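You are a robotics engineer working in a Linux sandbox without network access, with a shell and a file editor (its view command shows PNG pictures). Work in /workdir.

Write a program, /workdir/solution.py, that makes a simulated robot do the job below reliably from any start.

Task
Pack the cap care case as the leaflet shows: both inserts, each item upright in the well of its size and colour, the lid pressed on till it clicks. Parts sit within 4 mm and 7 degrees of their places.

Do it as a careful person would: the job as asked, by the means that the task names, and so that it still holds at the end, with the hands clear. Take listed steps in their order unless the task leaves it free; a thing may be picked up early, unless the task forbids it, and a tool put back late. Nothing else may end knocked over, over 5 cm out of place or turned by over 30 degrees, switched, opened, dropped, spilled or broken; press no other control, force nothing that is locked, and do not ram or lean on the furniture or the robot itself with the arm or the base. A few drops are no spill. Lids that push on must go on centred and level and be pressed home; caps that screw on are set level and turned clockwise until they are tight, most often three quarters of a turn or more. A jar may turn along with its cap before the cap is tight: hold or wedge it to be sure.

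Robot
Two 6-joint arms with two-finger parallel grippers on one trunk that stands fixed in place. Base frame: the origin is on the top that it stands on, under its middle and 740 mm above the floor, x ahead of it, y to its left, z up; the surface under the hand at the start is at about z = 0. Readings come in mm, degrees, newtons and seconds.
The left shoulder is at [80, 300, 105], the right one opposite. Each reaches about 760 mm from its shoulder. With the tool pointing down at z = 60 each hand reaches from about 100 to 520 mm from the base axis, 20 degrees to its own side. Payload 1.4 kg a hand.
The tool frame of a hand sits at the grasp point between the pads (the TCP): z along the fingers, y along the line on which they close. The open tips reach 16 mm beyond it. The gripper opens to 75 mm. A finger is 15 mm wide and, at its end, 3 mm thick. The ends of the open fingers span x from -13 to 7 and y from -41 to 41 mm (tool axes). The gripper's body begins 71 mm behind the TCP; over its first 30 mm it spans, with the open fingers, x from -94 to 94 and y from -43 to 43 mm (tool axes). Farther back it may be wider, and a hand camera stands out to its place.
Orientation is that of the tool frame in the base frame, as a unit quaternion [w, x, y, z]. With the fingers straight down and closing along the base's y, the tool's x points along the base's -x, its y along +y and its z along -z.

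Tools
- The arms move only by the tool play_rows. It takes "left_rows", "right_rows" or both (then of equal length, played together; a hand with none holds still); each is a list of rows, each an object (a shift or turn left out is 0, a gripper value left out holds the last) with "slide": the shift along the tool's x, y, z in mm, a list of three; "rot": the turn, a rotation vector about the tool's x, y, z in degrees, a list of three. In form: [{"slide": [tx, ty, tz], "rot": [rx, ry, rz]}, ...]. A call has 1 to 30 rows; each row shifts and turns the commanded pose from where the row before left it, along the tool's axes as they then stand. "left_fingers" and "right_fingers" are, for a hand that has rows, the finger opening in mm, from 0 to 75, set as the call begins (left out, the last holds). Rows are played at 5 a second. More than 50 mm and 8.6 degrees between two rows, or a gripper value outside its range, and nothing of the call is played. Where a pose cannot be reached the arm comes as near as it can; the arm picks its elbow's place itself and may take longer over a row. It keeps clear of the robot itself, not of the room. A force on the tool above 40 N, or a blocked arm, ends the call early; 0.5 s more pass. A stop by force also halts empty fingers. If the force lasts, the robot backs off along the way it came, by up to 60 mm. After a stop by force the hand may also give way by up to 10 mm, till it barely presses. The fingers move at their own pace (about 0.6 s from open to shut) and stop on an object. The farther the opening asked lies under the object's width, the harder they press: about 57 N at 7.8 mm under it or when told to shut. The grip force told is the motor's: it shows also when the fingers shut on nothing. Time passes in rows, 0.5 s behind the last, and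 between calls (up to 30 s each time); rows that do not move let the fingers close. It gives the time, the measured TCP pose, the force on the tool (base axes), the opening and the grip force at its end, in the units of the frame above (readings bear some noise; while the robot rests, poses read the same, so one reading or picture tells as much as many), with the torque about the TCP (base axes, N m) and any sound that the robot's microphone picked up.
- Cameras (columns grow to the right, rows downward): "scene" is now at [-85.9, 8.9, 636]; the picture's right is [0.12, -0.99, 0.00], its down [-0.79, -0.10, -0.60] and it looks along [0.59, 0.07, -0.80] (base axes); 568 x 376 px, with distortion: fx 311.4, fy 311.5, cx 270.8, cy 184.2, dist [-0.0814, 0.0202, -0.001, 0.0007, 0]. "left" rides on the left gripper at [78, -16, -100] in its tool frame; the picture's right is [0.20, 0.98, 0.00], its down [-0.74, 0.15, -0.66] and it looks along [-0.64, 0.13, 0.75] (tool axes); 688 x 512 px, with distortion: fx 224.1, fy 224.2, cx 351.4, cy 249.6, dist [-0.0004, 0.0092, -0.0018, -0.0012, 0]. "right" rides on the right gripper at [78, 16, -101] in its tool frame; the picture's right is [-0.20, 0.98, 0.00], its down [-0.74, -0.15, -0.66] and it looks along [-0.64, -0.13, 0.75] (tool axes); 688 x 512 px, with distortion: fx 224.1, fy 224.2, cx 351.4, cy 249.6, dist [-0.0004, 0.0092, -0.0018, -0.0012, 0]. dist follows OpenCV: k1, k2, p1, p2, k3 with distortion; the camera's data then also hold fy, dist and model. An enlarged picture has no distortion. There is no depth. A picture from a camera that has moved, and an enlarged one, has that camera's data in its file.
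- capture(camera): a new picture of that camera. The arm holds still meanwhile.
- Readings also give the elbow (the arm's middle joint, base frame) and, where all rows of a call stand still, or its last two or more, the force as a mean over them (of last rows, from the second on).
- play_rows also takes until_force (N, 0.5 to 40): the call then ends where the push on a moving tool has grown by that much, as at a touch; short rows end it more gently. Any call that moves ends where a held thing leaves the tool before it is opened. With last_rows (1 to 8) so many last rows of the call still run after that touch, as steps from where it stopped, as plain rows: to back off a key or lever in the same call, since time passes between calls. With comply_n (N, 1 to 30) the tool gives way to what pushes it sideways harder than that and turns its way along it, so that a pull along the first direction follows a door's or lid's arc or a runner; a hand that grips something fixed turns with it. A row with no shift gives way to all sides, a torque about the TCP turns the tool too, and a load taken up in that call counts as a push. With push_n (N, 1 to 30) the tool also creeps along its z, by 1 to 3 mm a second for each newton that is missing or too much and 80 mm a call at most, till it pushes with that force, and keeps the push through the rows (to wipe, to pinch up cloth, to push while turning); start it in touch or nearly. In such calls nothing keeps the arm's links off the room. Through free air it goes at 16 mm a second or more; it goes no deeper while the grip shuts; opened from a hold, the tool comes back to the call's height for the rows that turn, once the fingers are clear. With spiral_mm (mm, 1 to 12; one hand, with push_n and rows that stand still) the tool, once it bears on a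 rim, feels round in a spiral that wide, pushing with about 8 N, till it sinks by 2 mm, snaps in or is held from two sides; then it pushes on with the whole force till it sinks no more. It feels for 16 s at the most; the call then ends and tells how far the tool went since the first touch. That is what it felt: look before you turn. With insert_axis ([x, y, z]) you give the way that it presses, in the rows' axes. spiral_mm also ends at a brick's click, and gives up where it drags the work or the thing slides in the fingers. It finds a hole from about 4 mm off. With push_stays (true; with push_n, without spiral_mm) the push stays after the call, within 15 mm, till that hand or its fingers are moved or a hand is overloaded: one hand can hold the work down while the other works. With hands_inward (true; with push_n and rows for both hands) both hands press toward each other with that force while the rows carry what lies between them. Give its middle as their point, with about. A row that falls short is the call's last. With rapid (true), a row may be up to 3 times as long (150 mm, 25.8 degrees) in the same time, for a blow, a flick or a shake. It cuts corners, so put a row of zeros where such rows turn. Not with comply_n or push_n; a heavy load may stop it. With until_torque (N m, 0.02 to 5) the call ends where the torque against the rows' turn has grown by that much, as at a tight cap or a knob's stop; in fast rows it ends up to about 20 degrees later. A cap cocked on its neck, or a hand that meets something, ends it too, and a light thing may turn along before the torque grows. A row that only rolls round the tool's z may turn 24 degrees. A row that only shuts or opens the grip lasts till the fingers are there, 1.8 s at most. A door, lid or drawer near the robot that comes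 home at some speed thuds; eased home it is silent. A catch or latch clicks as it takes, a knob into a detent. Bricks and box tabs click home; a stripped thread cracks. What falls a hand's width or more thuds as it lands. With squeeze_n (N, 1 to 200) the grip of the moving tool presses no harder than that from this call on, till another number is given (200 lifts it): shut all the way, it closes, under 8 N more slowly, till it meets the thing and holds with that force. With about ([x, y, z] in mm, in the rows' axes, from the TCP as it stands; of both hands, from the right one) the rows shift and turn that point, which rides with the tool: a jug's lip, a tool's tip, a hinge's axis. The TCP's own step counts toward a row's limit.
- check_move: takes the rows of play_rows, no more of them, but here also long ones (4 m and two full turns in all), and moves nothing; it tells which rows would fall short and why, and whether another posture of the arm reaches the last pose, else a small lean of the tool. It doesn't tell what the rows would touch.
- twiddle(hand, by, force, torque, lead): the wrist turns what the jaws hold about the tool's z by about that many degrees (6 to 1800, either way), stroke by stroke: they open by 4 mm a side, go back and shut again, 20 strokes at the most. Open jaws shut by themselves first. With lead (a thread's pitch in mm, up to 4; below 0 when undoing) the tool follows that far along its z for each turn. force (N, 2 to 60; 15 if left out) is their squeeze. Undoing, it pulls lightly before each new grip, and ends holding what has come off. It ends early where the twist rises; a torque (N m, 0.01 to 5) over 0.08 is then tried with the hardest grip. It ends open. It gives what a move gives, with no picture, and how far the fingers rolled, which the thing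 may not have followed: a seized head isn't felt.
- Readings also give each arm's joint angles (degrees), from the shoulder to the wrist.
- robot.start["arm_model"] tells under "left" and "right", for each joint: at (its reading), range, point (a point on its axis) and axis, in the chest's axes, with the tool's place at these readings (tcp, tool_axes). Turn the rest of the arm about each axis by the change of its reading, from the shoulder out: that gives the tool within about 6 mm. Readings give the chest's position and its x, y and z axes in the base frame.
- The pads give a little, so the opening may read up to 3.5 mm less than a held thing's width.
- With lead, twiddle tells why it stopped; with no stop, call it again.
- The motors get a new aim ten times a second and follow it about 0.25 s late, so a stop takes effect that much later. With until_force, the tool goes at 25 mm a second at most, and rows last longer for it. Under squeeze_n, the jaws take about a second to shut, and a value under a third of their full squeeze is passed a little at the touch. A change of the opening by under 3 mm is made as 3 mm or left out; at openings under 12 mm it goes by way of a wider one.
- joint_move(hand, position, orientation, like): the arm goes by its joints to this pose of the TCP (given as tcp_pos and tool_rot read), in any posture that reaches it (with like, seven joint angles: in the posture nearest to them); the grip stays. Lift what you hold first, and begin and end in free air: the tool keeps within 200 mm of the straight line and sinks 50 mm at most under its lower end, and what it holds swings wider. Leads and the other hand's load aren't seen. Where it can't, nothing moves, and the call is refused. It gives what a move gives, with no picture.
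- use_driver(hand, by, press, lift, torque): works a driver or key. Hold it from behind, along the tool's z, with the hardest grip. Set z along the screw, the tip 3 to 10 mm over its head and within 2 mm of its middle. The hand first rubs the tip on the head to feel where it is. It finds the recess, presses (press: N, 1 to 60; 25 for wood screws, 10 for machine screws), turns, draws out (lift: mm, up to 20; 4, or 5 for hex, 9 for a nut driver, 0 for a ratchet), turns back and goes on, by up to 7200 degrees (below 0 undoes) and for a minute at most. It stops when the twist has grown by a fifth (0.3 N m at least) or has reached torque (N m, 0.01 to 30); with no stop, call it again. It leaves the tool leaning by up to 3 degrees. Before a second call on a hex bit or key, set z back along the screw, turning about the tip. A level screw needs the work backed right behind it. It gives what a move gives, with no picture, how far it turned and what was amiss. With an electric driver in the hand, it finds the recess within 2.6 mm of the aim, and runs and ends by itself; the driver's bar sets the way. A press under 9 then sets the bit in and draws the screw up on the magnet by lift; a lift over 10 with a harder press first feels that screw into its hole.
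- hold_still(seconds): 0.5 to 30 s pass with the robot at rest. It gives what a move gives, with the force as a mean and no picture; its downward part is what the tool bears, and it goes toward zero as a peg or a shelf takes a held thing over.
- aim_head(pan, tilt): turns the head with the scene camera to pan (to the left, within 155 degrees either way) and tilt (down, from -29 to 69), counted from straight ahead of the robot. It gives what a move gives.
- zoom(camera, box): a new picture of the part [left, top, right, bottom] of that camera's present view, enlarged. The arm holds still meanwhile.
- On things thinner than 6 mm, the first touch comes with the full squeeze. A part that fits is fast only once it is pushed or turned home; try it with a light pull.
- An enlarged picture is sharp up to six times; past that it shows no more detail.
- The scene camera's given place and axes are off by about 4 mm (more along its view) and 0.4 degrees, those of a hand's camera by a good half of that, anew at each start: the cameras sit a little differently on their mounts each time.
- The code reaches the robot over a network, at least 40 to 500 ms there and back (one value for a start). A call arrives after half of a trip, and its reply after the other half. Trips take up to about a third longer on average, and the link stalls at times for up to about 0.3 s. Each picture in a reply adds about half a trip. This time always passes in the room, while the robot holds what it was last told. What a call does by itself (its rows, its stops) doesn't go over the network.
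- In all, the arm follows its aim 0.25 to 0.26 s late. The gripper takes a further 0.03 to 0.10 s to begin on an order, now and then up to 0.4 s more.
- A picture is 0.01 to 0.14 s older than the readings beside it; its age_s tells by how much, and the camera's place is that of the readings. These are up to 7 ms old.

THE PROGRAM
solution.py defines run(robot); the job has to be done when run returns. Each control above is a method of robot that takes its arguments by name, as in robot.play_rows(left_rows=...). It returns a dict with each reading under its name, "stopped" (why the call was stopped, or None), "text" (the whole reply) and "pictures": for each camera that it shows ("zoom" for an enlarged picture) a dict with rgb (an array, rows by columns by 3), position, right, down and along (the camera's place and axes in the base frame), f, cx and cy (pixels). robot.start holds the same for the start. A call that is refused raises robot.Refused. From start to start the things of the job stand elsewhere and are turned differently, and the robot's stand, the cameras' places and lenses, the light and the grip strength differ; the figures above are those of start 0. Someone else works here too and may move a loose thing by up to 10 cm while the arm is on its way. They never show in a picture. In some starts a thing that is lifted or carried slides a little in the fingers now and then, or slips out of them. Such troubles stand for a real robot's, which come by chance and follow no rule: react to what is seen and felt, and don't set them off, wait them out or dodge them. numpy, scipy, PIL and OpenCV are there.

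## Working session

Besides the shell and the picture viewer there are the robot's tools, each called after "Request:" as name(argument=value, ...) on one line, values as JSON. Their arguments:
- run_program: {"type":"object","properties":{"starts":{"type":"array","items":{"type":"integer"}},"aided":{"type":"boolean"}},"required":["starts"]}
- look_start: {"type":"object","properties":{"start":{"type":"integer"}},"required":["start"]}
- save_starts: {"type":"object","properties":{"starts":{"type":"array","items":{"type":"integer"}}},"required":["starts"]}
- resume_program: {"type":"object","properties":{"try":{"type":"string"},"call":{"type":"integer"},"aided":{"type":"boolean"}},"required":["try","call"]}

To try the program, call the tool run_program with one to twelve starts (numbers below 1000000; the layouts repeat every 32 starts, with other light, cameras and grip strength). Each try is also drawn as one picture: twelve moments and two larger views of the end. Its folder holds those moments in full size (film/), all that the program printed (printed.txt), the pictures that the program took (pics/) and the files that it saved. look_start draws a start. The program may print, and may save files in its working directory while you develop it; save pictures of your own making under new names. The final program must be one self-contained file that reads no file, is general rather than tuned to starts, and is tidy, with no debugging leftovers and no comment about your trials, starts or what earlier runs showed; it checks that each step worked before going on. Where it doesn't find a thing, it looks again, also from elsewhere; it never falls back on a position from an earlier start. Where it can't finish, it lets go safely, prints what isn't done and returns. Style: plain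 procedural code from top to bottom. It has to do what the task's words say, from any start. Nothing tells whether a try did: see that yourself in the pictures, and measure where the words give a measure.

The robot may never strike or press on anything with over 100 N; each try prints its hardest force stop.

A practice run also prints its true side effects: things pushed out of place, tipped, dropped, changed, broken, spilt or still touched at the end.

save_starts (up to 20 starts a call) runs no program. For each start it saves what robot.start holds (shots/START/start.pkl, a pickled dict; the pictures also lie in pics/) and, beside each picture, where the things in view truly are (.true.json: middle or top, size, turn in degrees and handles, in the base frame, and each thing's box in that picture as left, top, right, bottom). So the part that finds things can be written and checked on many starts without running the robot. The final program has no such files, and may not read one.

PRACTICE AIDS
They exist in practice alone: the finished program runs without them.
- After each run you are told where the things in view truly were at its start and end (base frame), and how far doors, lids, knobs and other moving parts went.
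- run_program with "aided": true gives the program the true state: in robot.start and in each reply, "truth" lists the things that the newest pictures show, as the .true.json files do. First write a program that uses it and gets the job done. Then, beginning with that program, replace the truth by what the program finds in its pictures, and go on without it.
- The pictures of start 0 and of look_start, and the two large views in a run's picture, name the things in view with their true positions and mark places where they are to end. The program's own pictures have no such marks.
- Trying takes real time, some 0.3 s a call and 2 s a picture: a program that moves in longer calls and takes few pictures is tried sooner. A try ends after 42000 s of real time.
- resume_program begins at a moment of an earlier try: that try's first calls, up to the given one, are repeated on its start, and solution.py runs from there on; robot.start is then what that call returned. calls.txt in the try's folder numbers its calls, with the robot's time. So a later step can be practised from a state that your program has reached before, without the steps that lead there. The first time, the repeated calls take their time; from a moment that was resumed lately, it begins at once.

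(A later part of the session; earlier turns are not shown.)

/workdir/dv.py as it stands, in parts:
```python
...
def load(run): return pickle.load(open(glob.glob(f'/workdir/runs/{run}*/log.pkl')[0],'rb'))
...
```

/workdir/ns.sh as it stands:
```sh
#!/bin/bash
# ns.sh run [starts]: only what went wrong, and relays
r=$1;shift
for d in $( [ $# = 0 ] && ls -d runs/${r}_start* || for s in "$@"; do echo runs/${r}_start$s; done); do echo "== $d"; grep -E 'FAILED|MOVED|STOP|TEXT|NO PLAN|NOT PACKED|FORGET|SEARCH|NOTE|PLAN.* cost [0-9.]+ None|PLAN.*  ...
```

Request:
run_program(starts=[103,121,104,105,110,111,112,113,115,116], aided=true)

```text
start 103: the program ran to its end; ended at 863 s after 473 calls; force stops 0; side effects: none; picture: runs/041_start103/film.png
truly, at the start (base frame, mm): care case middle [235.0, 140.0, 16.0], turned -90.0 degrees; grey insert middle [410.0, -175.0, 21.0], turned -90.0 degrees; wash bottle middle [372.0, 223.0, 39.0], turned -163.0 degrees; rinse bottle middle [338.0, 352.0, 39.0], turned 157.0 degrees; proofer bottle middle [122.0, 505.0, 39.0], turned 160.0 degrees; wax jar middle [231.0, 365.0, 22.0], turned -122.0 degrees; paste jar middle [385.0, 286.0, 22.0], turned 120.0 degrees; balm jar middle [236.0, 517.0, 22.0], turned -163.0 degrees; green insert middle [428.0, -350.0, 21.0], turned -93.0 degrees; red fabric pen middle [267.0, -117.0, 44.0], turned -94.0 degrees; black fabric pen middle [264.0, -162.0, 44.0], turned -94.0 degrees; purple fabric pen middle [261.0, -207.0, 44.0], turned -94.0 degrees; teal fabric pen middle [259.0, -252.0, 44.0], turned -94.0 degrees; suede eraser middle [390.0, -18.0, 22.0], turned -47.0 degrees; sweatband tape middle [-9.0, -231.0, 21.0], turned 159.0 degrees; felt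 brush middle [133.0, -77.0, 22.0], turned 78.0 degrees
truly, at the end (base frame, mm): care case middle [235.0, 140.0, 16.0], turned -90.0 degrees; grey insert middle [236.0, 214.0, 27.0], turned -90.0 degrees; wash bottle middle [174.0, 256.0, 45.0], turned -134.0 degrees; rinse bottle middle [236.0, 257.0, 45.0], turned 127.0 degrees; proofer bottle middle [296.0, 256.0, 45.0], turned 70.0 degrees; wax jar middle [175.0, 172.0, 28.0], turned -166.0 degrees; paste jar middle [236.0, 172.0, 28.0], turned 75.0 degrees; balm jar middle [298.0, 172.0, 28.0], turned 137.0 degrees; green insert middle [234.0, 65.0, 27.0], turned -90.0 degrees; red fabric pen middle [267.0, -117.0, 44.0], turned -94.0 degrees; black fabric pen middle [264.0, -162.0, 44.0], turned -94.0 degrees; purple fabric pen middle [261.0, -207.0, 44.0], turned -94.0 degrees; teal fabric pen middle [259.0, -252.0, 44.0], turned -94.0 degrees; suede eraser middle [173.0, 64.0, 28.0], turned -90.0 degrees; sweatband tape middle [-9.0, -231.0, 21.0], turned 159.0 degrees; felt brush middle [174.0, 14.0, 28.0], turned 90.0 degrees
missing []
Not done: sweatband tape, teal fabric pen, purple fabric pen, black fabric pen, red fabric pen, closing the lid
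473

start 121: the program ran to its end; ended at 1107 s after 568 calls; force stops 0; side effects: none; picture: runs/041_start121/film.png
truly, at the start (base frame, mm): care case middle [343.0, -254.0, 16.0], turned -89.0 degrees; grey insert middle [558.0, -587.0, 21.0], turned -92.0 degrees; wash bottle middle [181.0, -106.0, 39.0], turned 156.0 degrees; rinse bottle middle [242.0, -41.0, 39.0], turned -122.0 degrees; proofer bottle middle [257.0, 245.0, 39.0], turned -140.0 degrees; wax jar middle [158.0, 219.0, 22.0], turned -97.0 degrees; paste jar middle [177.0, -201.0, 22.0], turned 132.0 degrees; balm jar middle [131.0, -9.0, 22.0], turned -122.0 degrees; green insert middle [510.0, -750.0, 21.0], turned -90.0 degrees; red fabric pen middle [360.0, -468.0, 44.0], turned -94.0 degrees; black fabric pen middle [357.0, -513.0, 44.0], turned -94.0 degrees; purple fabric pen middle [355.0, -558.0, 44.0], turned -94.0 degrees; teal fabric pen middle [352.0, -603.0, 44.0], turned -94.0 degrees; suede eraser middle [229.0, -715.0, 22.0], turned -13.0 degrees; sweatband tape middle [490.0, -333.0, 21.0], turned -165.0 degrees; felt brush middle [128.0, -477.0, 22.0], turned -15.0 degrees
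truly, at the end (base frame, mm): care case middle [344.0, -254.0, 16.0], turned -89.0 degrees; grey insert middle [342.0, -179.0, 27.0], turned -89.0 degrees; wash bottle middle [280.0, -138.0, 45.0], turned 127.0 degrees; rinse bottle middle [342.0, -136.0, 45.0], turned -151.0 degrees; proofer bottle middle [403.0, -136.0, 45.0], turned 176.0 degrees; wax jar middle [282.0, -222.0, 28.0], turned 159.0 degrees; paste jar middle [344.0, -222.0, 28.0], turned 73.0 degrees; balm jar middle [406.0, -220.0, 28.0], turned 179.0 degrees; green insert middle [345.0, -329.0, 27.0], turned -89.0 degrees; red fabric pen middle [276.0, -279.0, 46.0], turned -62.0 degrees; black fabric pen middle [321.0, -278.0, 46.0], turned -62.0 degrees; purple fabric pen middle [366.0, -277.0, 46.0], turned -46.0 degrees; teal fabric pen middle [414.0, -276.0, 46.0], turned -47.0 degrees; suede eraser middle [284.0, -330.0, 28.0], turned 91.0 degrees; sweatband tape middle [408.0, -327.0, 27.0], turned -164.0 degrees; felt brush middle [287.0, -382.0, 28.0], turned 91.0 degrees
missing []
The case is packed and its lid has clicked home.
568

start 104: the program ran to its end; ended at 1050 s after 605 calls; force stops 0; side effects: none; picture: runs/041_start104/film.png
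truly, at the start (base frame, mm): care case middle [358.0, -171.0, 16.0], turned -89.0 degrees; grey insert middle [532.0, -467.0, 21.0], turned -85.0 degrees; wash bottle middle [416.0, 38.0, 39.0], turned -43.0 degrees; rinse bottle middle [211.0, 53.0, 39.0], turned -28.0 degrees; proofer bottle middle [100.0, 79.0, 39.0], turned 151.0 degrees; wax jar middle [179.0, -95.0, 22.0], turned 48.0 degrees; paste jar middle [320.0, 249.0, 22.0], turned -123.0 degrees; balm jar middle [183.0, 147.0, 22.0], turned -120.0 degrees; green insert middle [529.0, -647.0, 21.0], turned -94.0 degrees; red fabric pen middle [336.0, -398.0, 44.0], turned -76.0 degrees; black fabric pen middle [347.0, -442.0, 44.0], turned -76.0 degrees; purple fabric pen middle [358.0, -485.0, 44.0], turned -76.0 degrees; teal fabric pen middle [369.0, -529.0, 44.0], turned -76.0 degrees; suede eraser middle [208.0, -302.0, 22.0], turned -69.0 degrees; sweatband tape middle [153.0, -595.0, 21.0], turned 79.0 degrees; felt brush middle [359.0, -666.0, 22.0], turned -109.0 degrees
truly, at the end (base frame, mm): care case middle [358.0, -171.0, 16.0], turned -89.0 degrees; grey insert middle [357.0, -96.0, 27.0], turned -89.0 degrees; wash bottle middle [295.0, -54.0, 45.0], turned -72.0 degrees; rinse bottle middle [357.0, -53.0, 45.0], turned -42.0 degrees; proofer bottle middle [418.0, -53.0, 45.0], turned 93.0 degrees; wax jar middle [298.0, -140.0, 28.0], turned 19.0 degrees; paste jar middle [358.0, -138.0, 28.0], turned -168.0 degrees; balm jar middle [419.0, -138.0, 28.0], turned -179.0 degrees; green insert middle [359.0, -246.0, 27.0], turned -89.0 degrees; red fabric pen middle [288.0, -196.0, 46.0], turned -30.0 degrees; black fabric pen middle [335.0, -195.0, 46.0], turned -30.0 degrees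; purple fabric pen middle [380.0, -195.0, 46.0], turned -30.0 degrees; teal fabric pen middle [427.0, -194.0, 46.0], turned -29.0 degrees; suede eraser middle [298.0, -247.0, 28.0], turned 91.0 degrees; sweatband tape middle [420.0, -245.0, 27.0], turned 170.0 degrees; felt brush middle [299.0, -297.0, 28.0], turned -90.0 degrees
missing []
The case is packed and its lid has clicked home.
605

start 105: the program ran to its end; ended at 953 s after 652 calls; force stops 0; side effects: none; picture: runs/041_start105/film.png
truly, at the start (base frame, mm): care case middle [282.0, 134.0, 16.0], turned -84.0 degrees; grey insert middle [555.0, -177.0, 21.0], turned -91.0 degrees; wash bottle middle [462.0, 140.0, 39.0], turned -2.0 degrees; rinse bottle middle [252.0, 542.0, 39.0], turned 107.0 degrees; proofer bottle middle [319.0, 526.0, 39.0], turned 21.0 degrees; wax jar middle [456.0, 238.0, 22.0], turned 77.0 degrees; paste jar middle [324.0, 447.0, 22.0], turned 57.0 degrees; balm jar middle [263.0, 381.0, 22.0], turned -106.0 degrees; green insert middle [572.0, -347.0, 21.0], turned -92.0 degrees; red fabric pen middle [365.0, -121.0, 44.0], turned -100.0 degrees; black fabric pen middle [358.0, -165.0, 44.0], turned -100.0 degrees; purple fabric pen middle [350.0, -209.0, 44.0], turned -100.0 degrees; teal fabric pen middle [342.0, -254.0, 44.0], turned -100.0 degrees; suede eraser middle [377.0, -397.0, 22.0], turned -1.0 degrees; sweatband tape middle [255.0, -338.0, 21.0], turned 176.0 degrees; felt brush middle [230.0, -176.0, 22.0], turned 67.0 degrees
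truly, at the end (base frame, mm): care case middle [291.0, 138.0, 16.0], turned -81.0 degrees; grey insert middle [278.0, 211.0, 27.0], turned -80.0 degrees; wash bottle middle [212.0, 242.0, 45.0], turned 7.0 degrees; rinse bottle middle [271.0, 253.0, 45.0], turned 43.0 degrees; proofer bottle middle [331.0, 263.0, 45.0], turned -30.0 degrees; wax jar middle [225.0, 159.0, 28.0], turned 56.0 degrees; paste jar middle [286.0, 170.0, 28.0], turned -8.0 degrees; balm jar middle [346.0, 180.0, 28.0], turned -156.0 degrees; green insert middle [302.0, 64.0, 27.0], turned -81.0 degrees; red fabric pen middle [226.0, 103.0, 46.0], turned -62.0 degrees; black fabric pen middle [270.0, 111.0, 46.0], turned -62.0 degrees; purple fabric pen middle [316.0, 117.0, 46.0], turned -61.0 degrees; teal fabric pen middle [362.0, 125.0, 46.0], turned -61.0 degrees; suede eraser middle [241.0, 55.0, 28.0], turned 100.0 degrees; sweatband tape middle [363.0, 75.0, 27.0], turned -129.0 degrees; felt brush middle [251.0, 5.0, 28.0], turned 99.0 degrees
missing []
The case is packed and its lid has clicked home.
652

start 110: the program ran to its end; ended at 916 s after 625 calls; force stops 0; side effects: none; picture: runs/041_start110/film.png
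truly, at the start (base frame, mm): care case middle [368.0, -175.0, 16.0], turned -99.0 degrees; grey insert middle [545.0, -449.0, 21.0], turned -101.0 degrees; wash bottle middle [304.0, 109.0, 39.0], turned 39.0 degrees; rinse bottle middle [193.0, -28.0, 39.0], turned -18.0 degrees; proofer bottle middle [288.0, 226.0, 39.0], turned 155.0 degrees; wax jar middle [355.0, 234.0, 22.0], turned 45.0 degrees; paste jar middle [183.0, 118.0, 22.0], turned 69.0 degrees; balm jar middle [81.0, -135.0, 22.0], turned -92.0 degrees; green insert middle [465.0, -652.0, 21.0], turned 89.0 degrees; red fabric pen middle [373.0, -396.0, 44.0], turned -92.0 degrees; black fabric pen middle [372.0, -441.0, 44.0], turned -92.0 degrees; purple fabric pen middle [370.0, -486.0, 44.0], turned -92.0 degrees; teal fabric pen middle [368.0, -531.0, 44.0], turned -92.0 degrees; suede eraser middle [255.0, -461.0, 22.0], turned 96.0 degrees; sweatband tape middle [206.0, -351.0, 21.0], turned -81.0 degrees; felt brush middle [129.0, -207.0, 22.0], turned 27.0 degrees
truly, at the end (base frame, mm): care case middle [368.0, -175.0, 16.0], turned -99.0 degrees; grey insert middle [381.0, -101.0, 27.0], turned -99.0 degrees; wash bottle middle [329.0, -50.0, 45.0], turned 30.0 degrees; rinse bottle middle [388.0, -60.0, 45.0], turned -42.0 degrees; proofer bottle middle [449.0, -71.0, 45.0], turned 130.0 degrees; wax jar middle [313.0, -132.0, 28.0], turned 6.0 degrees; paste jar middle [374.0, -143.0, 28.0], turned 44.0 degrees; balm jar middle [435.0, -152.0, 28.0], turned -147.0 degrees; green insert middle [357.0, -248.0, 27.0], turned -99.0 degrees; red fabric pen middle [297.0, -188.0, 46.0], turned -41.0 degrees; black fabric pen middle [341.0, -194.0, 46.0], turned -57.0 degrees;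 purple fabric pen middle [387.0, -201.0, 46.0], turned -42.0 degrees; teal fabric pen middle [433.0, -208.0, 46.0], turned -41.0 degrees; suede eraser middle [297.0, -238.0, 28.0], turned 81.0 degrees; sweatband tape middle [417.0, -257.0, 27.0], turned -30.0 degrees; felt brush middle [289.0, -290.0, 28.0], turned 81.0 degrees
missing []
The case is packed and its lid has clicked home.
625

start 111: the program ran to its end; ended at 864 s after 541 calls; force stops 0; side effects: none; picture: runs/041_start111/film.png
truly, at the start (base frame, mm): care case middle [366.0, -166.0, 16.0], turned -90.0 degrees; grey insert middle [511.0, -468.0, 21.0], turned -86.0 degrees; wash bottle middle [76.0, 95.0, 39.0], turned -133.0 degrees; rinse bottle middle [118.0, -18.0, 39.0], turned 119.0 degrees; proofer bottle middle [352.0, 106.0, 39.0], turned -114.0 degrees; wax jar middle [152.0, 54.0, 22.0], turned -4.0 degrees; paste jar middle [282.0, 237.0, 22.0], turned 94.0 degrees; balm jar middle [194.0, 266.0, 22.0], turned -118.0 degrees; green insert middle [613.0, -654.0, 21.0], turned -93.0 degrees; red fabric pen middle [338.0, -363.0, 44.0], turned -86.0 degrees; black fabric pen middle [341.0, -408.0, 44.0], turned -86.0 degrees; purple fabric pen middle [344.0, -453.0, 44.0], turned -86.0 degrees; teal fabric pen middle [346.0, -498.0, 44.0], turned -86.0 degrees; suede eraser middle [154.0, -77.0, 22.0], turned 85.0 degrees; sweatband tape middle [131.0, -428.0, 21.0], turned -154.0 degrees; felt brush middle [212.0, -156.0, 22.0], turned 20.0 degrees
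truly, at the end (base frame, mm): care case middle [366.0, -166.0, 16.0], turned -89.0 degrees; grey insert middle [366.0, -91.0, 27.0], turned -89.0 degrees; wash bottle middle [305.0, -49.0, 45.0], turned -103.0 degrees; rinse bottle middle [365.0, -49.0, 45.0], turned 89.0 degrees; proofer bottle middle [427.0, -48.0, 45.0], turned -128.0 degrees; wax jar middle [306.0, -133.0, 28.0], turned -49.0 degrees; paste jar middle [366.0, -133.0, 28.0], turned 50.0 degrees; balm jar middle [427.0, -133.0, 28.0], turned -162.0 degrees; green insert middle [367.0, -240.0, 27.0], turned -89.0 degrees; red fabric pen middle [298.0, -189.0, 46.0], turned -41.0 degrees; black fabric pen middle [343.0, -189.0, 46.0], turned -42.0 degrees; purple fabric pen middle [390.0, -189.0, 46.0], turned -41.0 degrees; teal fabric pen middle [435.0, -189.0, 46.0], turned -41.0 degrees; suede eraser middle [306.0, -240.0, 28.0], turned 91.0 degrees; sweatband tape middle [429.0, -239.0, 27.0], turned -48.0 degrees; felt brush middle [308.0, -293.0, 28.0], turned -90.0 degrees
missing []
The case is packed and its lid has clicked home.
541

start 112: the program ran to its end; ended at 965 s after 647 calls; force stops 0; side effects: none; picture: runs/041_start112/film.png
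truly, at the start (base frame, mm): care case middle [335.0, 140.0, 16.0], turned -90.0 degrees; grey insert middle [572.0, -134.0, 21.0], turned -93.0 degrees; wash bottle middle [302.0, 482.0, 39.0], turned 51.0 degrees; rinse bottle middle [256.0, 612.0, 39.0], turned -57.0 degrees; proofer bottle middle [483.0, 180.0, 39.0], turned -69.0 degrees; wax jar middle [290.0, 352.0, 22.0], turned -32.0 degrees; paste jar middle [455.0, 367.0, 22.0], turned 117.0 degrees; balm jar middle [214.0, 347.0, 22.0], turned 70.0 degrees; green insert middle [613.0, -331.0, 21.0], turned 77.0 degrees; red fabric pen middle [273.0, -106.0, 44.0], turned -67.0 degrees; black fabric pen middle [290.0, -147.0, 44.0], turned -67.0 degrees; purple fabric pen middle [307.0, -189.0, 44.0], turned -67.0 degrees; teal fabric pen middle [325.0, -231.0, 44.0], turned -67.0 degrees; suede eraser middle [177.0, -296.0, 22.0], turned -154.0 degrees; sweatband tape middle [125.0, 134.0, 21.0], turned 77.0 degrees; felt brush middle [117.0, -90.0, 22.0], turned -168.0 degrees
truly, at the end (base frame, mm): care case middle [335.0, 140.0, 16.0], turned -90.0 degrees; grey insert middle [334.0, 215.0, 27.0], turned -90.0 degrees; wash bottle middle [273.0, 257.0, 45.0], turned 6.0 degrees; rinse bottle middle [334.0, 257.0, 45.0], turned -117.0 degrees; proofer bottle middle [394.0, 257.0, 45.0], turned -54.0 degrees; wax jar middle [274.0, 174.0, 28.0], turned -77.0 degrees; paste jar middle [335.0, 174.0, 28.0], turned 55.0 degrees; balm jar middle [395.0, 173.0, 28.0], turned 10.0 degrees; green insert middle [335.0, 65.0, 27.0], turned -90.0 degrees; red fabric pen middle [266.0, 117.0, 46.0], turned -53.0 degrees; black fabric pen middle [312.0, 118.0, 46.0], turned -38.0 degrees; purple fabric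 pen middle [359.0, 117.0, 46.0], turned -39.0 degrees; teal fabric pen middle [405.0, 117.0, 46.0], turned -38.0 degrees; suede eraser middle [275.0, 67.0, 28.0], turned 90.0 degrees; sweatband tape middle [396.0, 66.0, 27.0], turned 107.0 degrees; felt brush middle [275.0, 15.0, 28.0], turned -90.0 degrees
missing []
The case is packed and its lid has clicked home.
647

start 113: the program ran to its end; ended at 1220 s after 663 calls; force stops 0; side effects: none; picture: runs/041_start113/film.png
truly, at the start (base frame, mm): care case middle [335.0, -160.0, 16.0], turned -90.0 degrees; grey insert middle [542.0, -482.0, 21.0], turned -91.0 degrees; wash bottle middle [488.0, -170.0, 39.0], turned -142.0 degrees; rinse bottle middle [195.0, 0.0, 39.0], turned -174.0 degrees; proofer bottle middle [292.0, 331.0, 39.0], turned 88.0 degrees; wax jar middle [432.0, 36.0, 22.0], turned -98.0 degrees; paste jar middle [179.0, 257.0, 22.0], turned -84.0 degrees; balm jar middle [264.0, 151.0, 22.0], turned -78.0 degrees; green insert middle [527.0, -652.0, 21.0], turned -89.0 degrees; red fabric pen middle [307.0, -427.0, 44.0], turned -70.0 degrees; black fabric pen middle [322.0, -470.0, 44.0], turned -70.0 degrees; purple fabric pen middle [338.0, -512.0, 44.0], turned -70.0 degrees; teal fabric pen middle [353.0, -554.0, 44.0], turned -70.0 degrees; suede eraser middle [366.0, -363.0, 22.0], turned -50.0 degrees; sweatband tape middle [204.0, -419.0, 21.0], turned 99.0 degrees; felt brush middle [239.0, -558.0, 22.0], turned -148.0 degrees
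truly, at the end (base frame, mm): care case middle [335.0, -160.0, 16.0], turned -90.0 degrees; grey insert middle [335.0, -85.0, 27.0], turned -90.0 degrees; wash bottle middle [273.0, -43.0, 45.0], turned -110.0 degrees; rinse bottle middle [335.0, -43.0, 45.0], turned 171.0 degrees; proofer bottle middle [395.0, -43.0, 45.0], turned 28.0 degrees; wax jar middle [273.0, -127.0, 28.0], turned -112.0 degrees; paste jar middle [335.0, -126.0, 28.0], turned -159.0 degrees; balm jar middle [397.0, -127.0, 28.0], turned -107.0 degrees; green insert middle [335.0, -235.0, 27.0], turned -90.0 degrees; red fabric pen middle [267.0, -184.0, 46.0], turned -10.0 degrees; black fabric pen middle [313.0, -184.0, 46.0], turned -25.0 degrees; purple fabric pen middle [357.0, -184.0, 46.0], turned -26.0 degrees; teal fabric pen middle [405.0, -183.0, 46.0], turned -11.0 degrees; suede eraser middle [274.0, -235.0, 28.0], turned -90.0 degrees; sweatband tape middle [397.0, -235.0, 27.0], turned 144.0 degrees; felt brush middle [275.0, -287.0, 28.0], turned -90.0 degrees
missing []
The case is packed and its lid has clicked home.
663

start 115: the program crashed; ended at 162 s after 93 calls; force stops 0; side effects: pen insert is still touched; picture: runs/041_start115/film.png
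truly, at the start (base frame, mm): care case middle [243.0, 54.0, 16.0], turned 157.0 degrees; grey insert middle [526.0, -278.0, 21.0], turned -96.0 degrees; wash bottle middle [376.0, 242.0, 39.0], turned -73.0 degrees; rinse bottle middle [226.0, 355.0, 39.0], turned -116.0 degrees; proofer bottle middle [500.0, 216.0, 39.0], turned -108.0 degrees; wax jar middle [331.0, 395.0, 22.0], turned 62.0 degrees; paste jar middle [249.0, 265.0, 22.0], turned -9.0 degrees; balm jar middle [162.0, 299.0, 22.0], turned -132.0 degrees; green insert middle [487.0, -455.0, 21.0], turned -91.0 degrees; red fabric pen middle [366.0, -190.0, 44.0], turned -97.0 degrees; black fabric pen middle [360.0, -234.0, 44.0], turned -97.0 degrees; purple fabric pen middle [354.0, -279.0, 44.0], turned -97.0 degrees; teal fabric pen middle [348.0, -324.0, 44.0], turned -97.0 degrees; suede eraser middle [484.0, 14.0, 22.0], turned 172.0 degrees; sweatband tape middle [269.0, -170.0, 21.0], turned -122.0 degrees; felt brush middle [207.0, -153.0, 22.0], turned 167.0 degrees
truly, at the end (base frame, mm): care case middle [243.0, 54.0, 16.0], turned 157.0 degrees; grey insert middle [526.0, -278.0, 21.0], turned -96.0 degrees; wash bottle middle [376.0, 242.0, 39.0], turned -73.0 degrees; rinse bottle middle [226.0, 355.0, 39.0], turned -116.0 degrees; proofer bottle middle [500.0, 216.0, 39.0], turned -108.0 degrees; wax jar middle [331.0, 395.0, 22.0], turned 62.0 degrees; paste jar middle [249.0, 265.0, 22.0], turned -9.0 degrees; balm jar middle [162.0, 299.0, 22.0], turned -132.0 degrees; green insert middle [181.0, 80.0, 57.0], turned 157.0 degrees; sweatband tape middle [269.0, -170.0, 21.0], turned -122.0 degrees; felt brush middle [207.0, -153.0, 22.0], turned 167.0 degrees; lint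 refill middle [305.0, -399.0, 30.0], turned -127.0 degrees; case lid middle [524.0, 461.0, 47.0], turned -93.0 degrees; pen block middle [357.0, -257.0, 12.0], turned -97.0 degrees; cap care case leaflet middle [634.0, 40.0, 133.0], turned -90.0 degrees
missing []
93
Traceback (most recent call last):
  File "solution.py", line 2265, in run
    try: _run(robot)
         ~~~~^^^^^^^
  File "solution.py", line 2144, in run
    closed = all(pack_step(job, names) for names in [inserts, *STEPS]) and inspect(job) and close_case(job)
             ~~~^^^^^^^^^^^^^^^^^^^^^^^^^^^^^^^^^^^^^^^^^^^^^^^^^^^^^^
  File "solution.py", line 2144, in <genexpr>
    closed = all(pack_step(job, names) for names in [inserts, *STEPS]) and inspect(job) and close_case(job)
                 ~~~~~~~~~^^^^^^^^^^^^
  File "solution.py", line 2115, in pack_step
    pack(job, name)
    ~~~~^^^^^^^^^^^
  File "solution.py", line 2238, in pack
    job.now=name;r=_pack(job,name);job.now=None;note(job,'PACKED' if r else 'NOT PACKED',name,tru(job,name));snap(job);return r
                   ~~~~~^^^^^^^^^^
  File "solution.py", line 2105, in pack
    elif not put(job, leg):
             ~~~^^^^^^^^^^
  File "solution.py", line 2220, in put
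    job.leg=leg;r=_put(job,leg);job.leg=None;note(job,'put' if r else 'PUT FAILED',tru(job,leg.name),where(job,leg.name)[:3,3] if leg.name in job.frames else '');return r
                  ~~~~^^^^^^^^^
  File "solution.py", line 1955, in put
    glide(job, hand, lifted(true_tool(job, hand), 15), 5)
    ~~~~~^^^^^^^^^^^^^^^^^^^^^^^^^^^^^^^^^^^^^^^^^^^^^^^^
  File "solution.py", line 2224, in glide
    if on: b=m();want=step_of(inverse(where(job,leg.parent)@leg.target)@np.reshape(tools,(-1,4,4))[-1]@inverse(grip_on(job,leg)))[2]
             ~^^
  File "solution.py", line 2222, in <lambda>
    leg=getattr(job,'leg',None);m=lambda:step_of(inverse(where(job,leg.parent)@leg.target)@where(job,leg.name))
                                                         ~~~~~^^^^^^^^^^^^^^^^
  File "solution.py", line 787, in where
    return where(job, job.parents[name]) @ job.frames[name] @ nudge(job.errors[SLOTS[name]])
                      ~~~~~~~~~~~^^^^^^
KeyError: 'care case'

start 116: the program ran to its end; ended at 850 s after 554 calls; force stops 0; side effects: none; picture: runs/041_start116/film.png
truly, at the start (base frame, mm): care case middle [317.0, -187.0, 16.0], turned -92.0 degrees; grey insert middle [497.0, -476.0, 21.0], turned -92.0 degrees; wash bottle middle [148.0, 175.0, 39.0], turned 135.0 degrees; rinse bottle middle [296.0, 64.0, 39.0], turned -79.0 degrees; proofer bottle middle [214.0, 181.0, 39.0], turned 59.0 degrees; wax jar middle [483.0, -238.0, 22.0], turned 132.0 degrees; paste jar middle [158.0, 103.0, 22.0], turned -80.0 degrees; balm jar middle [417.0, 25.0, 22.0], turned 108.0 degrees; green insert middle [499.0, -639.0, 21.0], turned -90.0 degrees; red fabric pen middle [318.0, -429.0, 44.0], turned -98.0 degrees; black fabric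 pen middle [312.0, -474.0, 44.0], turned -98.0 degrees; purple fabric pen middle [305.0, -518.0, 44.0], turned -98.0 degrees; teal fabric pen middle [299.0, -563.0, 44.0], turned -98.0 degrees; suede eraser middle [286.0, -649.0, 22.0], turned -154.0 degrees; sweatband tape middle [157.0, -462.0, 21.0], turned -127.0 degrees; felt brush middle [108.0, -589.0, 22.0], turned 88.0 degrees
truly, at the end (base frame, mm): care case middle [317.0, -187.0, 16.0], turned -92.0 degrees; grey insert middle [318.0, -112.0, 27.0], turned -92.0 degrees; wash bottle middle [259.0, -67.0, 45.0], turned 103.0 degrees; rinse bottle middle [318.0, -70.0, 45.0], turned -80.0 degrees; proofer bottle middle [381.0, -71.0, 45.0], turned 13.0 degrees; wax jar middle [256.0, -151.0, 28.0], turned 161.0 degrees; paste jar middle [318.0, -153.0, 28.0], turned -81.0 degrees; balm jar middle [378.0, -156.0, 28.0], turned 77.0 degrees; green insert middle [314.0, -260.0, 27.0], turned -92.0 degrees; red fabric pen middle [246.0, -207.0, 46.0], turned -40.0 degrees; black fabric pen middle [293.0, -208.0, 46.0], turned -54.0 degrees; purple fabric pen middle [338.0, -209.0, 46.0], turned -41.0 degrees; teal fabric pen middle [384.0, -211.0, 46.0], turned -40.0 degrees; suede eraser middle [253.0, -259.0, 28.0], turned -92.0 degrees; sweatband tape middle [376.0, -262.0, 27.0], turned -69.0 degrees; felt brush middle [253.0, -310.0, 28.0], turned 88.0 degrees
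missing []
The case is packed and its lid has clicked home.
554
```

```bash
cd /workdir; H=14 W=150 ./ns.sh 041 103 115 105
```

```text
== runs/041_start103
[67] CHECK FAILED right care case 0.00/0.1 0.00/0.1 
[71] CHECK FAILED right care case 0.00/0 0.00/0 
[75] CHECK FAILED right care case 0.00/0 0.00/0 
[79] CHECK FAILED right care case 0.00/0 0.00/0 
[83] CHECK FAILED right care case 0.00/0 0.00/0 
[87] CHECK FAILED right care case 0.00/0 0.00/0 
[91] CHECK FAILED right care case 0.00/0 0.00/0 
[121] CHECK FAILED right care case 0.00/0.1 0.00/0.1 
[319] PLAN sweatband tape left tilt 50 lean 0 w 40 cost 9  [ 50. 620. 0.] 9s ([-9, -231, 21], 159, 0) [ -9.9 -230.1 0. ]
[328] TEXT left hand out of reach, approached as far as the arm can: row 3 (row 3: the arm would meet the robot's body; short by 5 mm and 0 degrees)
[329] TEXT left hand out of reach, approached as far as the arm can: row 1 (row 1: the arm would meet the robot's body; short by 6 mm and 1 degrees)
[330] TEXT left hand out of reach, approached as far as the arm can: row 1 (row 1: the arm would meet the robot's body; short by 6 mm and 1 degrees)
[332] TAKE FAILED 48.6 ([-9, -231, 21], 159, 0) [-33.2 2.8 -26.8 -0.4 0.6 0.5]
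[332] PLAN sweatband tape left tilt 50 lean 0 w 40 cost 11.8  [ 50. 620. 0.] 6s ([-9, -231, 21], 159, 0) [ -9.8 -230.2 -0.1]
== runs/041_start115
[66] CHECK FAILED right care case - - 
[70] CHECK FAILED right care case 0.00/0.1 0.00/0.1 
[74] CHECK FAILED right care case 0.00/0.1 0.00/0.1 
[78] CHECK FAILED right care case 0.00/0.1 0.00/0.1 
[82] CHECK FAILED right care case 0.00/0.1 0.00/0.1 
[85] PUT FAILED ([175, 84, 73], 157, 1) [174.8 82.1 53.5]
[85] PLAN green insert right held tilt 15 lean -0 w 32 cost 3.2 care case [74.5 -0. 6. ] 0s ([175, 84, 73], 157, 1) [174.8 82.1 53.5]
[87] CHECK FAILED right care case 0.00/0.1 0.00/0.1 
[91] CHECK FAILED right care case 0.00/0.1 0.00/0.1 
[93] CHECK FAILED scene care case 0.52/0.6 0.52/0.6 
[93] FORGET care case ([243, 54, 16], 157, 0)
== runs/041_start105
[63] STOP stopped in row 9 (right hand): the arm was blocked (forearm on something outside); the commanded pose is now t
[67] STOP stopped in row 9 (right hand): the arm was blocked (forearm on something outside); the commanded pose is now t
[71] STOP stopped in row 10 (right hand): the arm was blocked (upper arm on something outside); the commanded pose is no
[75] STOP stopped in row 10 (right hand): the arm was blocked (upper arm on something outside); the commanded pose is no
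[79] STOP stopped in row 9 (right hand): the arm was blocked (upper arm on something outside); the commanded pose is now
[83] STOP stopped in row 9 (right hand): the arm was blocked (upper arm on something outside); the commanded pose is now
[84] STOP stopped in row 10 (right hand): the arm was blocked (upper arm on something outside); the commanded pose is no
[85] STOP stopped in row 10 (right hand): the arm was blocked (upper arm on something outside); the commanded pose is no
[86] STOP stopped in row 9 (right hand): the arm was blocked (upper arm on something outside); the commanded pose is now
[87] CHECK FAILED right care case - - 
[90] STOP stopped in row 8 (right hand): the arm was blocked (upper arm on something outside); the commanded pose is now
[91] CHECK FAILED right care case - - 
[94] STOP stopped in row 7 (right hand): the arm was blocked (upper arm on something outside); the commanded pose is now
[95] CHECK FAILED right care case - - 
```

```bash
cd /workdir && sed -n 1,75p runs/041_start105/notes.txt | sed -E 's/ +/ /g' | cut -c1-170 | grep -v "check " | head -60; sed -n 60,66p runs/041_start105/calls.txt | cut -c1-200
```

```text
[39] snap
[39] PLAN grey insert right tilt 31 lean 8 w 12 cost 3.1 care case [-74.5 0. 6. ] 1s ([555.0, -177.0, 21.0], -91.0, 0) [ 553.5 -177.4 0.1]
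[42] doubt 7.3
[46] glide err [-0.5 -0.5 0.4 -0.1 -0. 0. ]
[47] glide err [-1.2 0.7 -4.2 -0.2 -0.1 -0.1]
[49] glide err [-0.6 0.6 -0.9 0.2 -0.4 -0. ]
[51] glide err [13.3 -2.8 10.9 0.6 2. -0.3]
[52] take 11.6 ([541.0, -182.0, 37.0], -92.0, 5) [-1.3 2.6 -0.6 4.9 -0.7 -3.3]
[52] doubt 3.3
[63] STOP stopped in row 9 (right hand): the arm was blocked (forearm on something outside); the commanded pose is now t
[63] glide to 31 [ 2.8 -0.1 59.8 3.7 6.6 0.2] -> [121.8 -58.5 245.7 27. 58.3 1. ] [1.7, -1.2, -1.5]
[67] STOP stopped in row 9 (right hand): the arm was blocked (forearm on something outside); the commanded pose is now t
[67] glide to 31 [121.7 -58. 239.7 26.5 57.2 1.3] -> [125.5 -59.2 218.9 26. 55.4 1.6] [-0.1, -0.9, -0.9]
[71] STOP stopped in row 10 (right hand): the arm was blocked (upper arm on something outside); the commanded pose is no
[71] glide to 31 [124.7 -60.3 215.1 25.8 54.7 1.9] -> [128.6 -62.4 191.5 25.1 52.9 2. ] [0.0, 0.3, -1.6]
[75] STOP stopped in row 10 (right hand): the arm was blocked (upper arm on something outside); the commanded pose is no
[75] glide to 31 [129.6 -62.2 190.4 24.9 52.7 2.1] -> [135.3 -65. 167.4 24. 50.5 2.5] [-0.4, -0.1, -2.4]
[79] STOP stopped in row 9 (right hand): the arm was blocked (upper arm on something outside); the commanded pose is now
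[79] glide to 31 [134.8 -65.9 167. 23.7 50.5 2.7] -> [142.6 -68.9 143.2 22.9 47.8 2.8] [0.3, 0.5, -1.3]
[83] STOP stopped in row 9 (right hand): the arm was blocked (upper arm on something outside); the commanded pose is now
[83] glide to 31 [142.5 -69. 142.8 22.8 47.7 2.9] -> [151.4 -71.7 120.7 21.9 45.2 2.9] [0.1, 0.7, -0.9]
[84] STOP stopped in row 10 (right hand): the arm was blocked (upper arm on something outside); the commanded pose is no
[84] glide to 20 [151.4 -71.7 120.7 21.9 45.2 2.9] -> [159.4 -75.9 103.2 21. 42.8 3.2] [0.3, 0.9, -1.9]
[85] STOP stopped in row 10 (right hand): the arm was blocked (upper arm on something outside); the commanded pose is no
[85] glide to 20 [159.4 -75.9 103.2 21. 42.8 3.2] -> [167.3 -79.5 87.2 20. 40.6 3.5] [0.1, -0.1, -2.1]
[86] STOP stopped in row 9 (right hand): the arm was blocked (upper arm on something outside); the commanded pose is now
[86] glide to 33 [167.3 -79.5 87.2 20. 40.6 3.5] -> [176.1 -84. 70.6 18.8 38.2 3.7] [-1.8, -0.5, 2.9]
[87] CHECK FAILED right care case - - [0. 0. 0. 0. 0. 0.] cam 0.0
[90] STOP stopped in row 8 (right hand): the arm was blocked (upper arm on something outside); the commanded pose is now
[90] glide to 31 [176. -84.9 70.1 18.6 38.2 4. ] -> [178.2 -87.4 64.3 18.3 38.2 4.2] [-0.4, 0.5, 0.4]
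[91] CHECK FAILED right care case - - [0. 0. 0. 0. 0. 0.] cam 0.0
[94] STOP stopped in row 7 (right hand): the arm was blocked (upper arm on something outside); the commanded pose is now
[94] glide to 31 [177.6 -87.2 64.6 18.1 38.2 4.4] -> [177.1 -87.5 64.5 18.2 38.5 4.5] [0.1, -0.3, 0.7]
[95] CHECK FAILED right care case - - [0. 0. 0. 0. 0. 0.] cam 0.0
60 112.4 s zoom
61 119.4 s play_rows
62 126.0 s play_rows
63 128.3 s play_rows
64 128.4 s zoom
65 131.4 s aim_head
66 131.4 s zoom
```

View /workdir/runs/041_start105/film.png

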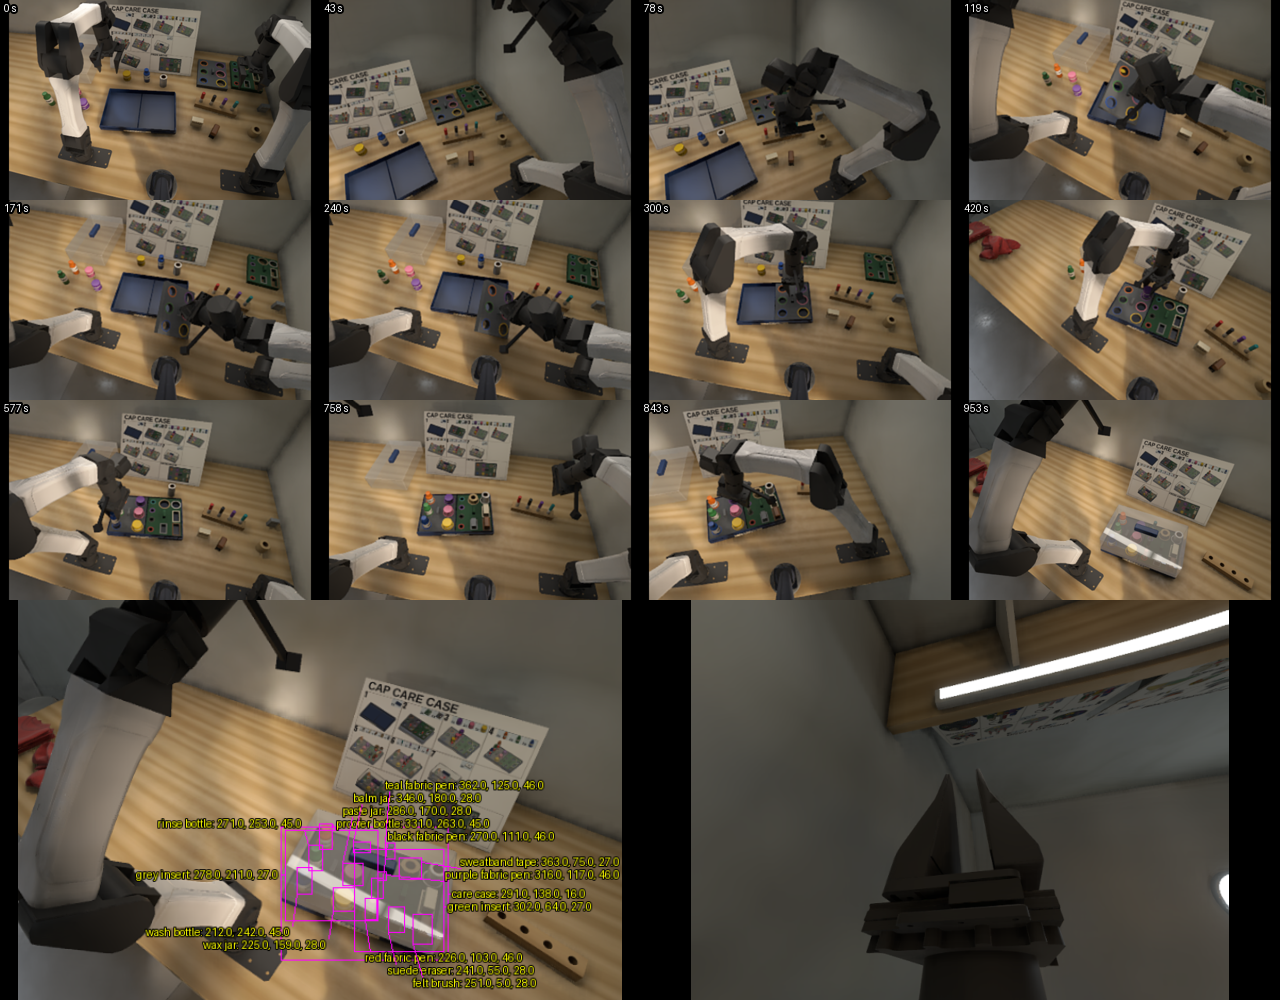

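```bash
cd /workdir && cat > lg.py <<'E'
"""lg.py run first last [hand]: joints and stops of a logged run"""
import pickle,sys,numpy as np
np.set_printoptions(precision=0,suppress=True,linewidth=200)
log=pickle.load(open(f'/workdir/runs/{sys.argv[1]}/log.pkl','rb'))
for i in range(int(sys.argv[2]),int(sys.argv[3])+1):
    k,kw,r=log[i]
    if k!='play_rows': continue
    h='left' if 'left_rows' in kw else 'right';rows=kw[h+'_rows']
    t=[l for l in r['text'].split('\n') if any(w in l for w in('would','posture','took','short','reach'))]
    print(i,h[0],len(rows),{a:b for a,b in kw.items() if 'rows' not in a},np.array(r[h+'_joint angles']),np.array(r[h+'_tcp_pos']),np.array(r[h+'_ft_force']),round(r['time_s']),(r['stopped'] or '')[:70],[x[:200] for x in t])
E
python lg.py 041_start105 52 72; python - <<'E'
import pickle
log=pickle.load(open('/workdir/runs/041_start105/log.pkl','rb'))
print(log[63][1]);print(log[63][2]['text'][:900])
print(log[62][1])
E
```

```text
53 r 26 {} [ 71.  54.   0.  28.  74. 118.  61.] [281. 200. 125.] [ 2.  7. -1.] 106  []
57 r 4 {} [ 72.  53.   0.  31.  72. 118.  63.] [268. 210. 125.] [-0. -1. -1.] 111  []
61 r 30 {} [ 73.   3.   0. 100.  26. 119.  63.] [240. 128. 205.] [ 0.  1. -2.] 119  []
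62 r 30 {} [ 73. -27.   0. 127.   2. 119.  63.] [217.  51. 290.] [0. 3. 2.] 126  []
63 r 30 {} [ 73. -30.   0. 131.  -2. 119.  62.] [213.  43. 286.] [ 2. -1. -2.] 128 stopped in row 9 (right hand): the arm was blocked (forearm on somethi []
67 r 30 {} [ 73. -30.   0. 135.  -3. 118.  62.] [213.  40. 259.] [-0. -1. -1.] 135 stopped in row 9 (right hand): the arm was blocked (forearm on somethi []
71 r 30 {} [ 73. -30.   0. 138.  -4. 119.  62.] [210.  37. 236.] [ 0.  0. -2.] 141 stopped in row 10 (right hand): the arm was blocked (upper arm on some []
{'right_rows': [{'slide': [-4.6, 4.0, -5.4], 'rot': [-1.0, -0.5, 0.7]}, {'slide': [-2.5, 1.4, -2.8], 'rot': [-0.7, -0.3, 0.5]}, {'slide': [-2.4, 1.5, -2.8], 'rot': [-0.8, -0.4, 0.4]}, {'slide': [-2.4, 1.5, -2.8], 'rot': [-0.7, -0.3, 0.4]}, {'slide': [-2.4, 1.6, -2.7], 'rot': [-0.7, -0.4, 0.5]}, {'slide': [-2.4, 1.7, -2.7], 'rot': [-0.7, -0.4, 0.4]}, {'slide': [-2.5, 1.7, -2.7], 'rot': [-0.8, -0.3, 0.4]}, {'slide': [-2.4, 1.7, -2.6], 'rot': [-0.7, -0.4, 0.4]}, {'slide': [-2.5, 1.8, -2.6], 'rot': [-0.7, -0.4, 0.5]}, {'slide': [-2.4, 1.9, -2.5], 'rot': [-0.7, -0.3, 0.4]}, {'slide': [-2.5, 1.9, -2.5], 'rot': [-0.7, -0.4, 0.4]}, {'slide': [-2.4, 1.9, -2.5], 'rot': [-0.8, -0.3, 0.5]}, {'slide': [-2.4, 2.0, -2.4], 'rot': [-0.7, -0.4, 0.4]}, {'slide': [-2.5, 2.1, -2.3], 'rot': [-0.7, -0.4, 0.4]}, {'slide': [-2.4, 2.1, -2.4], 'rot': [-0.7, -0.3, 0.5]}, {'slide': [-2.5, 2.1, -2.3], 'rot': [-0.7, -0.4, 0.4]}, {'slide': [-2.4, 2.2, -2.2], 'rot': [-0.8, -0.4, 0.4]}, {'slide': [-2.5, 2.2, -2.2], 'rot': [-0.7, -0.3, 0.4]}, {'slide': [-2.4, 2.3, -2.2], 'rot': [-0.7, -0.4, 0.5]}, {'slide': [-2.4, 2.3, -2.1], 'rot': [-0.7, -0.3, 0.4]}, {'slide': [-2.5, 2.4, -2.1], 'rot': [-0.7, -0.4, 0.4]}, {'slide': [-2.4, 2.4, -2.0], 'rot': [-0.8, -0.4, 0.5]},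 {'slide': [-2.4, 2.5, -2.0], 'rot': [-0.7, -0.3, 0.4]}, {'slide': [-2.4, 2.5, -1.9], 'rot': [-0.7, -0.4, 0.4]}, {'slide': [-2.4, 2.5, -1.9], 'rot': [-0.7, -0.4, 0.4]}, {'slide': [-2.4, 2.6, -1.9], 'rot': [-0.7, -0.3, 0.5]}, {'slide': [-2.4, 2.6, -1.8], 'rot': [-0.8, -0.4, 0.4]}, {'slide': [-2.4, 2.7, -1.7], 'rot': [-0.7, -0.3, 0.4]}, {'slide': [-2.4, 2.7, -1.7], 'rot': [-0.7, -0.4, 0.5]}, {'slide': [-2.4, 2.8, -1.7], 'rot': [-0.7, -0.4, 0.4]}]}
time_s: 128.3
left_tcp_pos: [298.3, 299.9, 597.9]
left_tool_rot: [0.842, 0.0, 0.54, -0.003]
left_ft_force: [0.6, 0.5, 0.8]
left_moment: [0.01, 0.03, 0.01]
left_opening: 75.0
left_finger_force: 0.0
left_joint angles: [-0.5, -34.7, 0.0, 79.9, 20.0, 89.4, 0.5]
left_elbow: [-70.0, 299.0, 322.0]
right_tcp_pos: [213.2, 43.0, 286.1]
right_tool_rot: [0.413, 0.094, 0.748, 0.51]
right_ft_force: [1.7, -1.2, -1.5]
right_moment: [0.03, 0.03, 0.0]
right_opening: 11.1
right_finger_force: 56.3
right_joint angles: [72.9, -29.9, 0.0, 131.4, -2.5, 118.8, 62.5]
right_elbow: [27.1, -407.0, 334.2]
right joints allow a turn about the tool's z of: [50.0, -180.0]
the right forearm leant on something, up to 45 N
chest position: [-0.0, -0.1, 104.9]
chest axes: [[1.0, 0.0001, 0.0], [-0.0001, 1.0, 0.0], [0.0, 0.0, 1.0]]
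head pan, tilt: [25.5, 54.8]
hardest press of base, trunk or arm so far: 45 N
stops so far: 1
sto
{'right_rows': [{'slide': [-5.3, 3.2, -3.5], 'rot': [-1.0, -0.5, 0.7]}, {'slide': [-1.9, -0.3, -3.5], 'rot': [-0.7, -0.3, 0.4]}, {'slide': [-2.0, -0.2, -3.5], 'rot': [-0.7, -0.4, 0.4]}, {'slide': [-2.0, -0.1, -3.4], 'rot': [-0.8, -0.3, 0.5]}, {'slide': [-2.0, -0.1, -3.4], 'rot': [-0.7, -0.4, 0.4]}, {'slide': [-2.0, -0.1, -3.5], 'rot': [-0.7, -0.4, 0.4]}, {'slide': [-2.0, 0.0, -3.4], 'rot': [-0.7, -0.3, 0.5]}, {'slide': [-2.1, 0.1, -3.4], 'rot': [-0.7, -0.4, 0.4]}, {'slide': [-2.1, 0.1, -3.4], 'rot': [-0.8, -0.4, 0.4]}, {'slide': [-2.1, 0.2, -3.3], 'rot': [-0.7, -0.3, 0.5]}, {'slide': [-2.1, 0.3, -3.4], 'rot': [-0.7, -0.4, 0.4]}, {'slide': [-2.2, 0.3, -3.3], 'rot': [-0.7, -0.3, 0.4]}, {'slide': [-2.1, 0.4, -3.4], 'rot': [-0.7, -0.4, 0.4]}, {'slide': [-2.2, 0.4, -3.3], 'rot': [-0.8, -0.4, 0.5]}, {'slide': [-2.2, 0.5, -3.2], 'rot': [-0.7, -0.3, 0.4]}, {'slide': [-2.2, 0.5, -3.3], 'rot': [-0.7, -0.4, 0.4]}, {'slide': [-2.3, 0.6, -3.2], 'rot': [-0.7, -0.4, 0.5]}, {'slide': [-2.2, 0.6, -3.3], 'rot': [-0.8, -0.3, 0.4]}, {'slide': [-2.3, 0.8, -3.1], 'rot': [-0.7, -0.4, 0.4]}, {'slide': [-2.2, 0.7, -3.2], 'rot': [-0.7, -0.3, 0.4]}, {'slide': [-2.3, 0.9, -3.2], 'rot': [-0.7, -0.4, 0.5]}, {'slide': [-2.3, 0.8, -3.1], 'rot': [-0.7, -0.4, 0.4]}, {'slide': [-2.4, 1.0, -3.1], 'rot': [-0.8, -0.3, 0.4]}, {'slide': [-2.3, 1.0, -3.1], 'rot': [-0.7, -0.4, 0.5]}, {'slide': [-2.3, 1.0, -3.0], 'rot': [-0.7, -0.4, 0.4]}, {'slide': [-2.4, 1.1, -3.0], 'rot': [-0.7, -0.3, 0.4]}, {'slide': [-2.4, 1.2, -3.0], 'rot': [-0.7, -0.4, 0.5]}, {'slide': [-2.3, 1.2, -2.9], 'rot': [-0.8, -0.3, 0.4]}, {'slide': [-2.4, 1.3, -3.0], 'rot': [-0.7, -0.4, 0.4]}, {'slide': [-2.4, 1.3, -2.9], 'rot': [-0.7, -0.4, 0.4]}]}
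```

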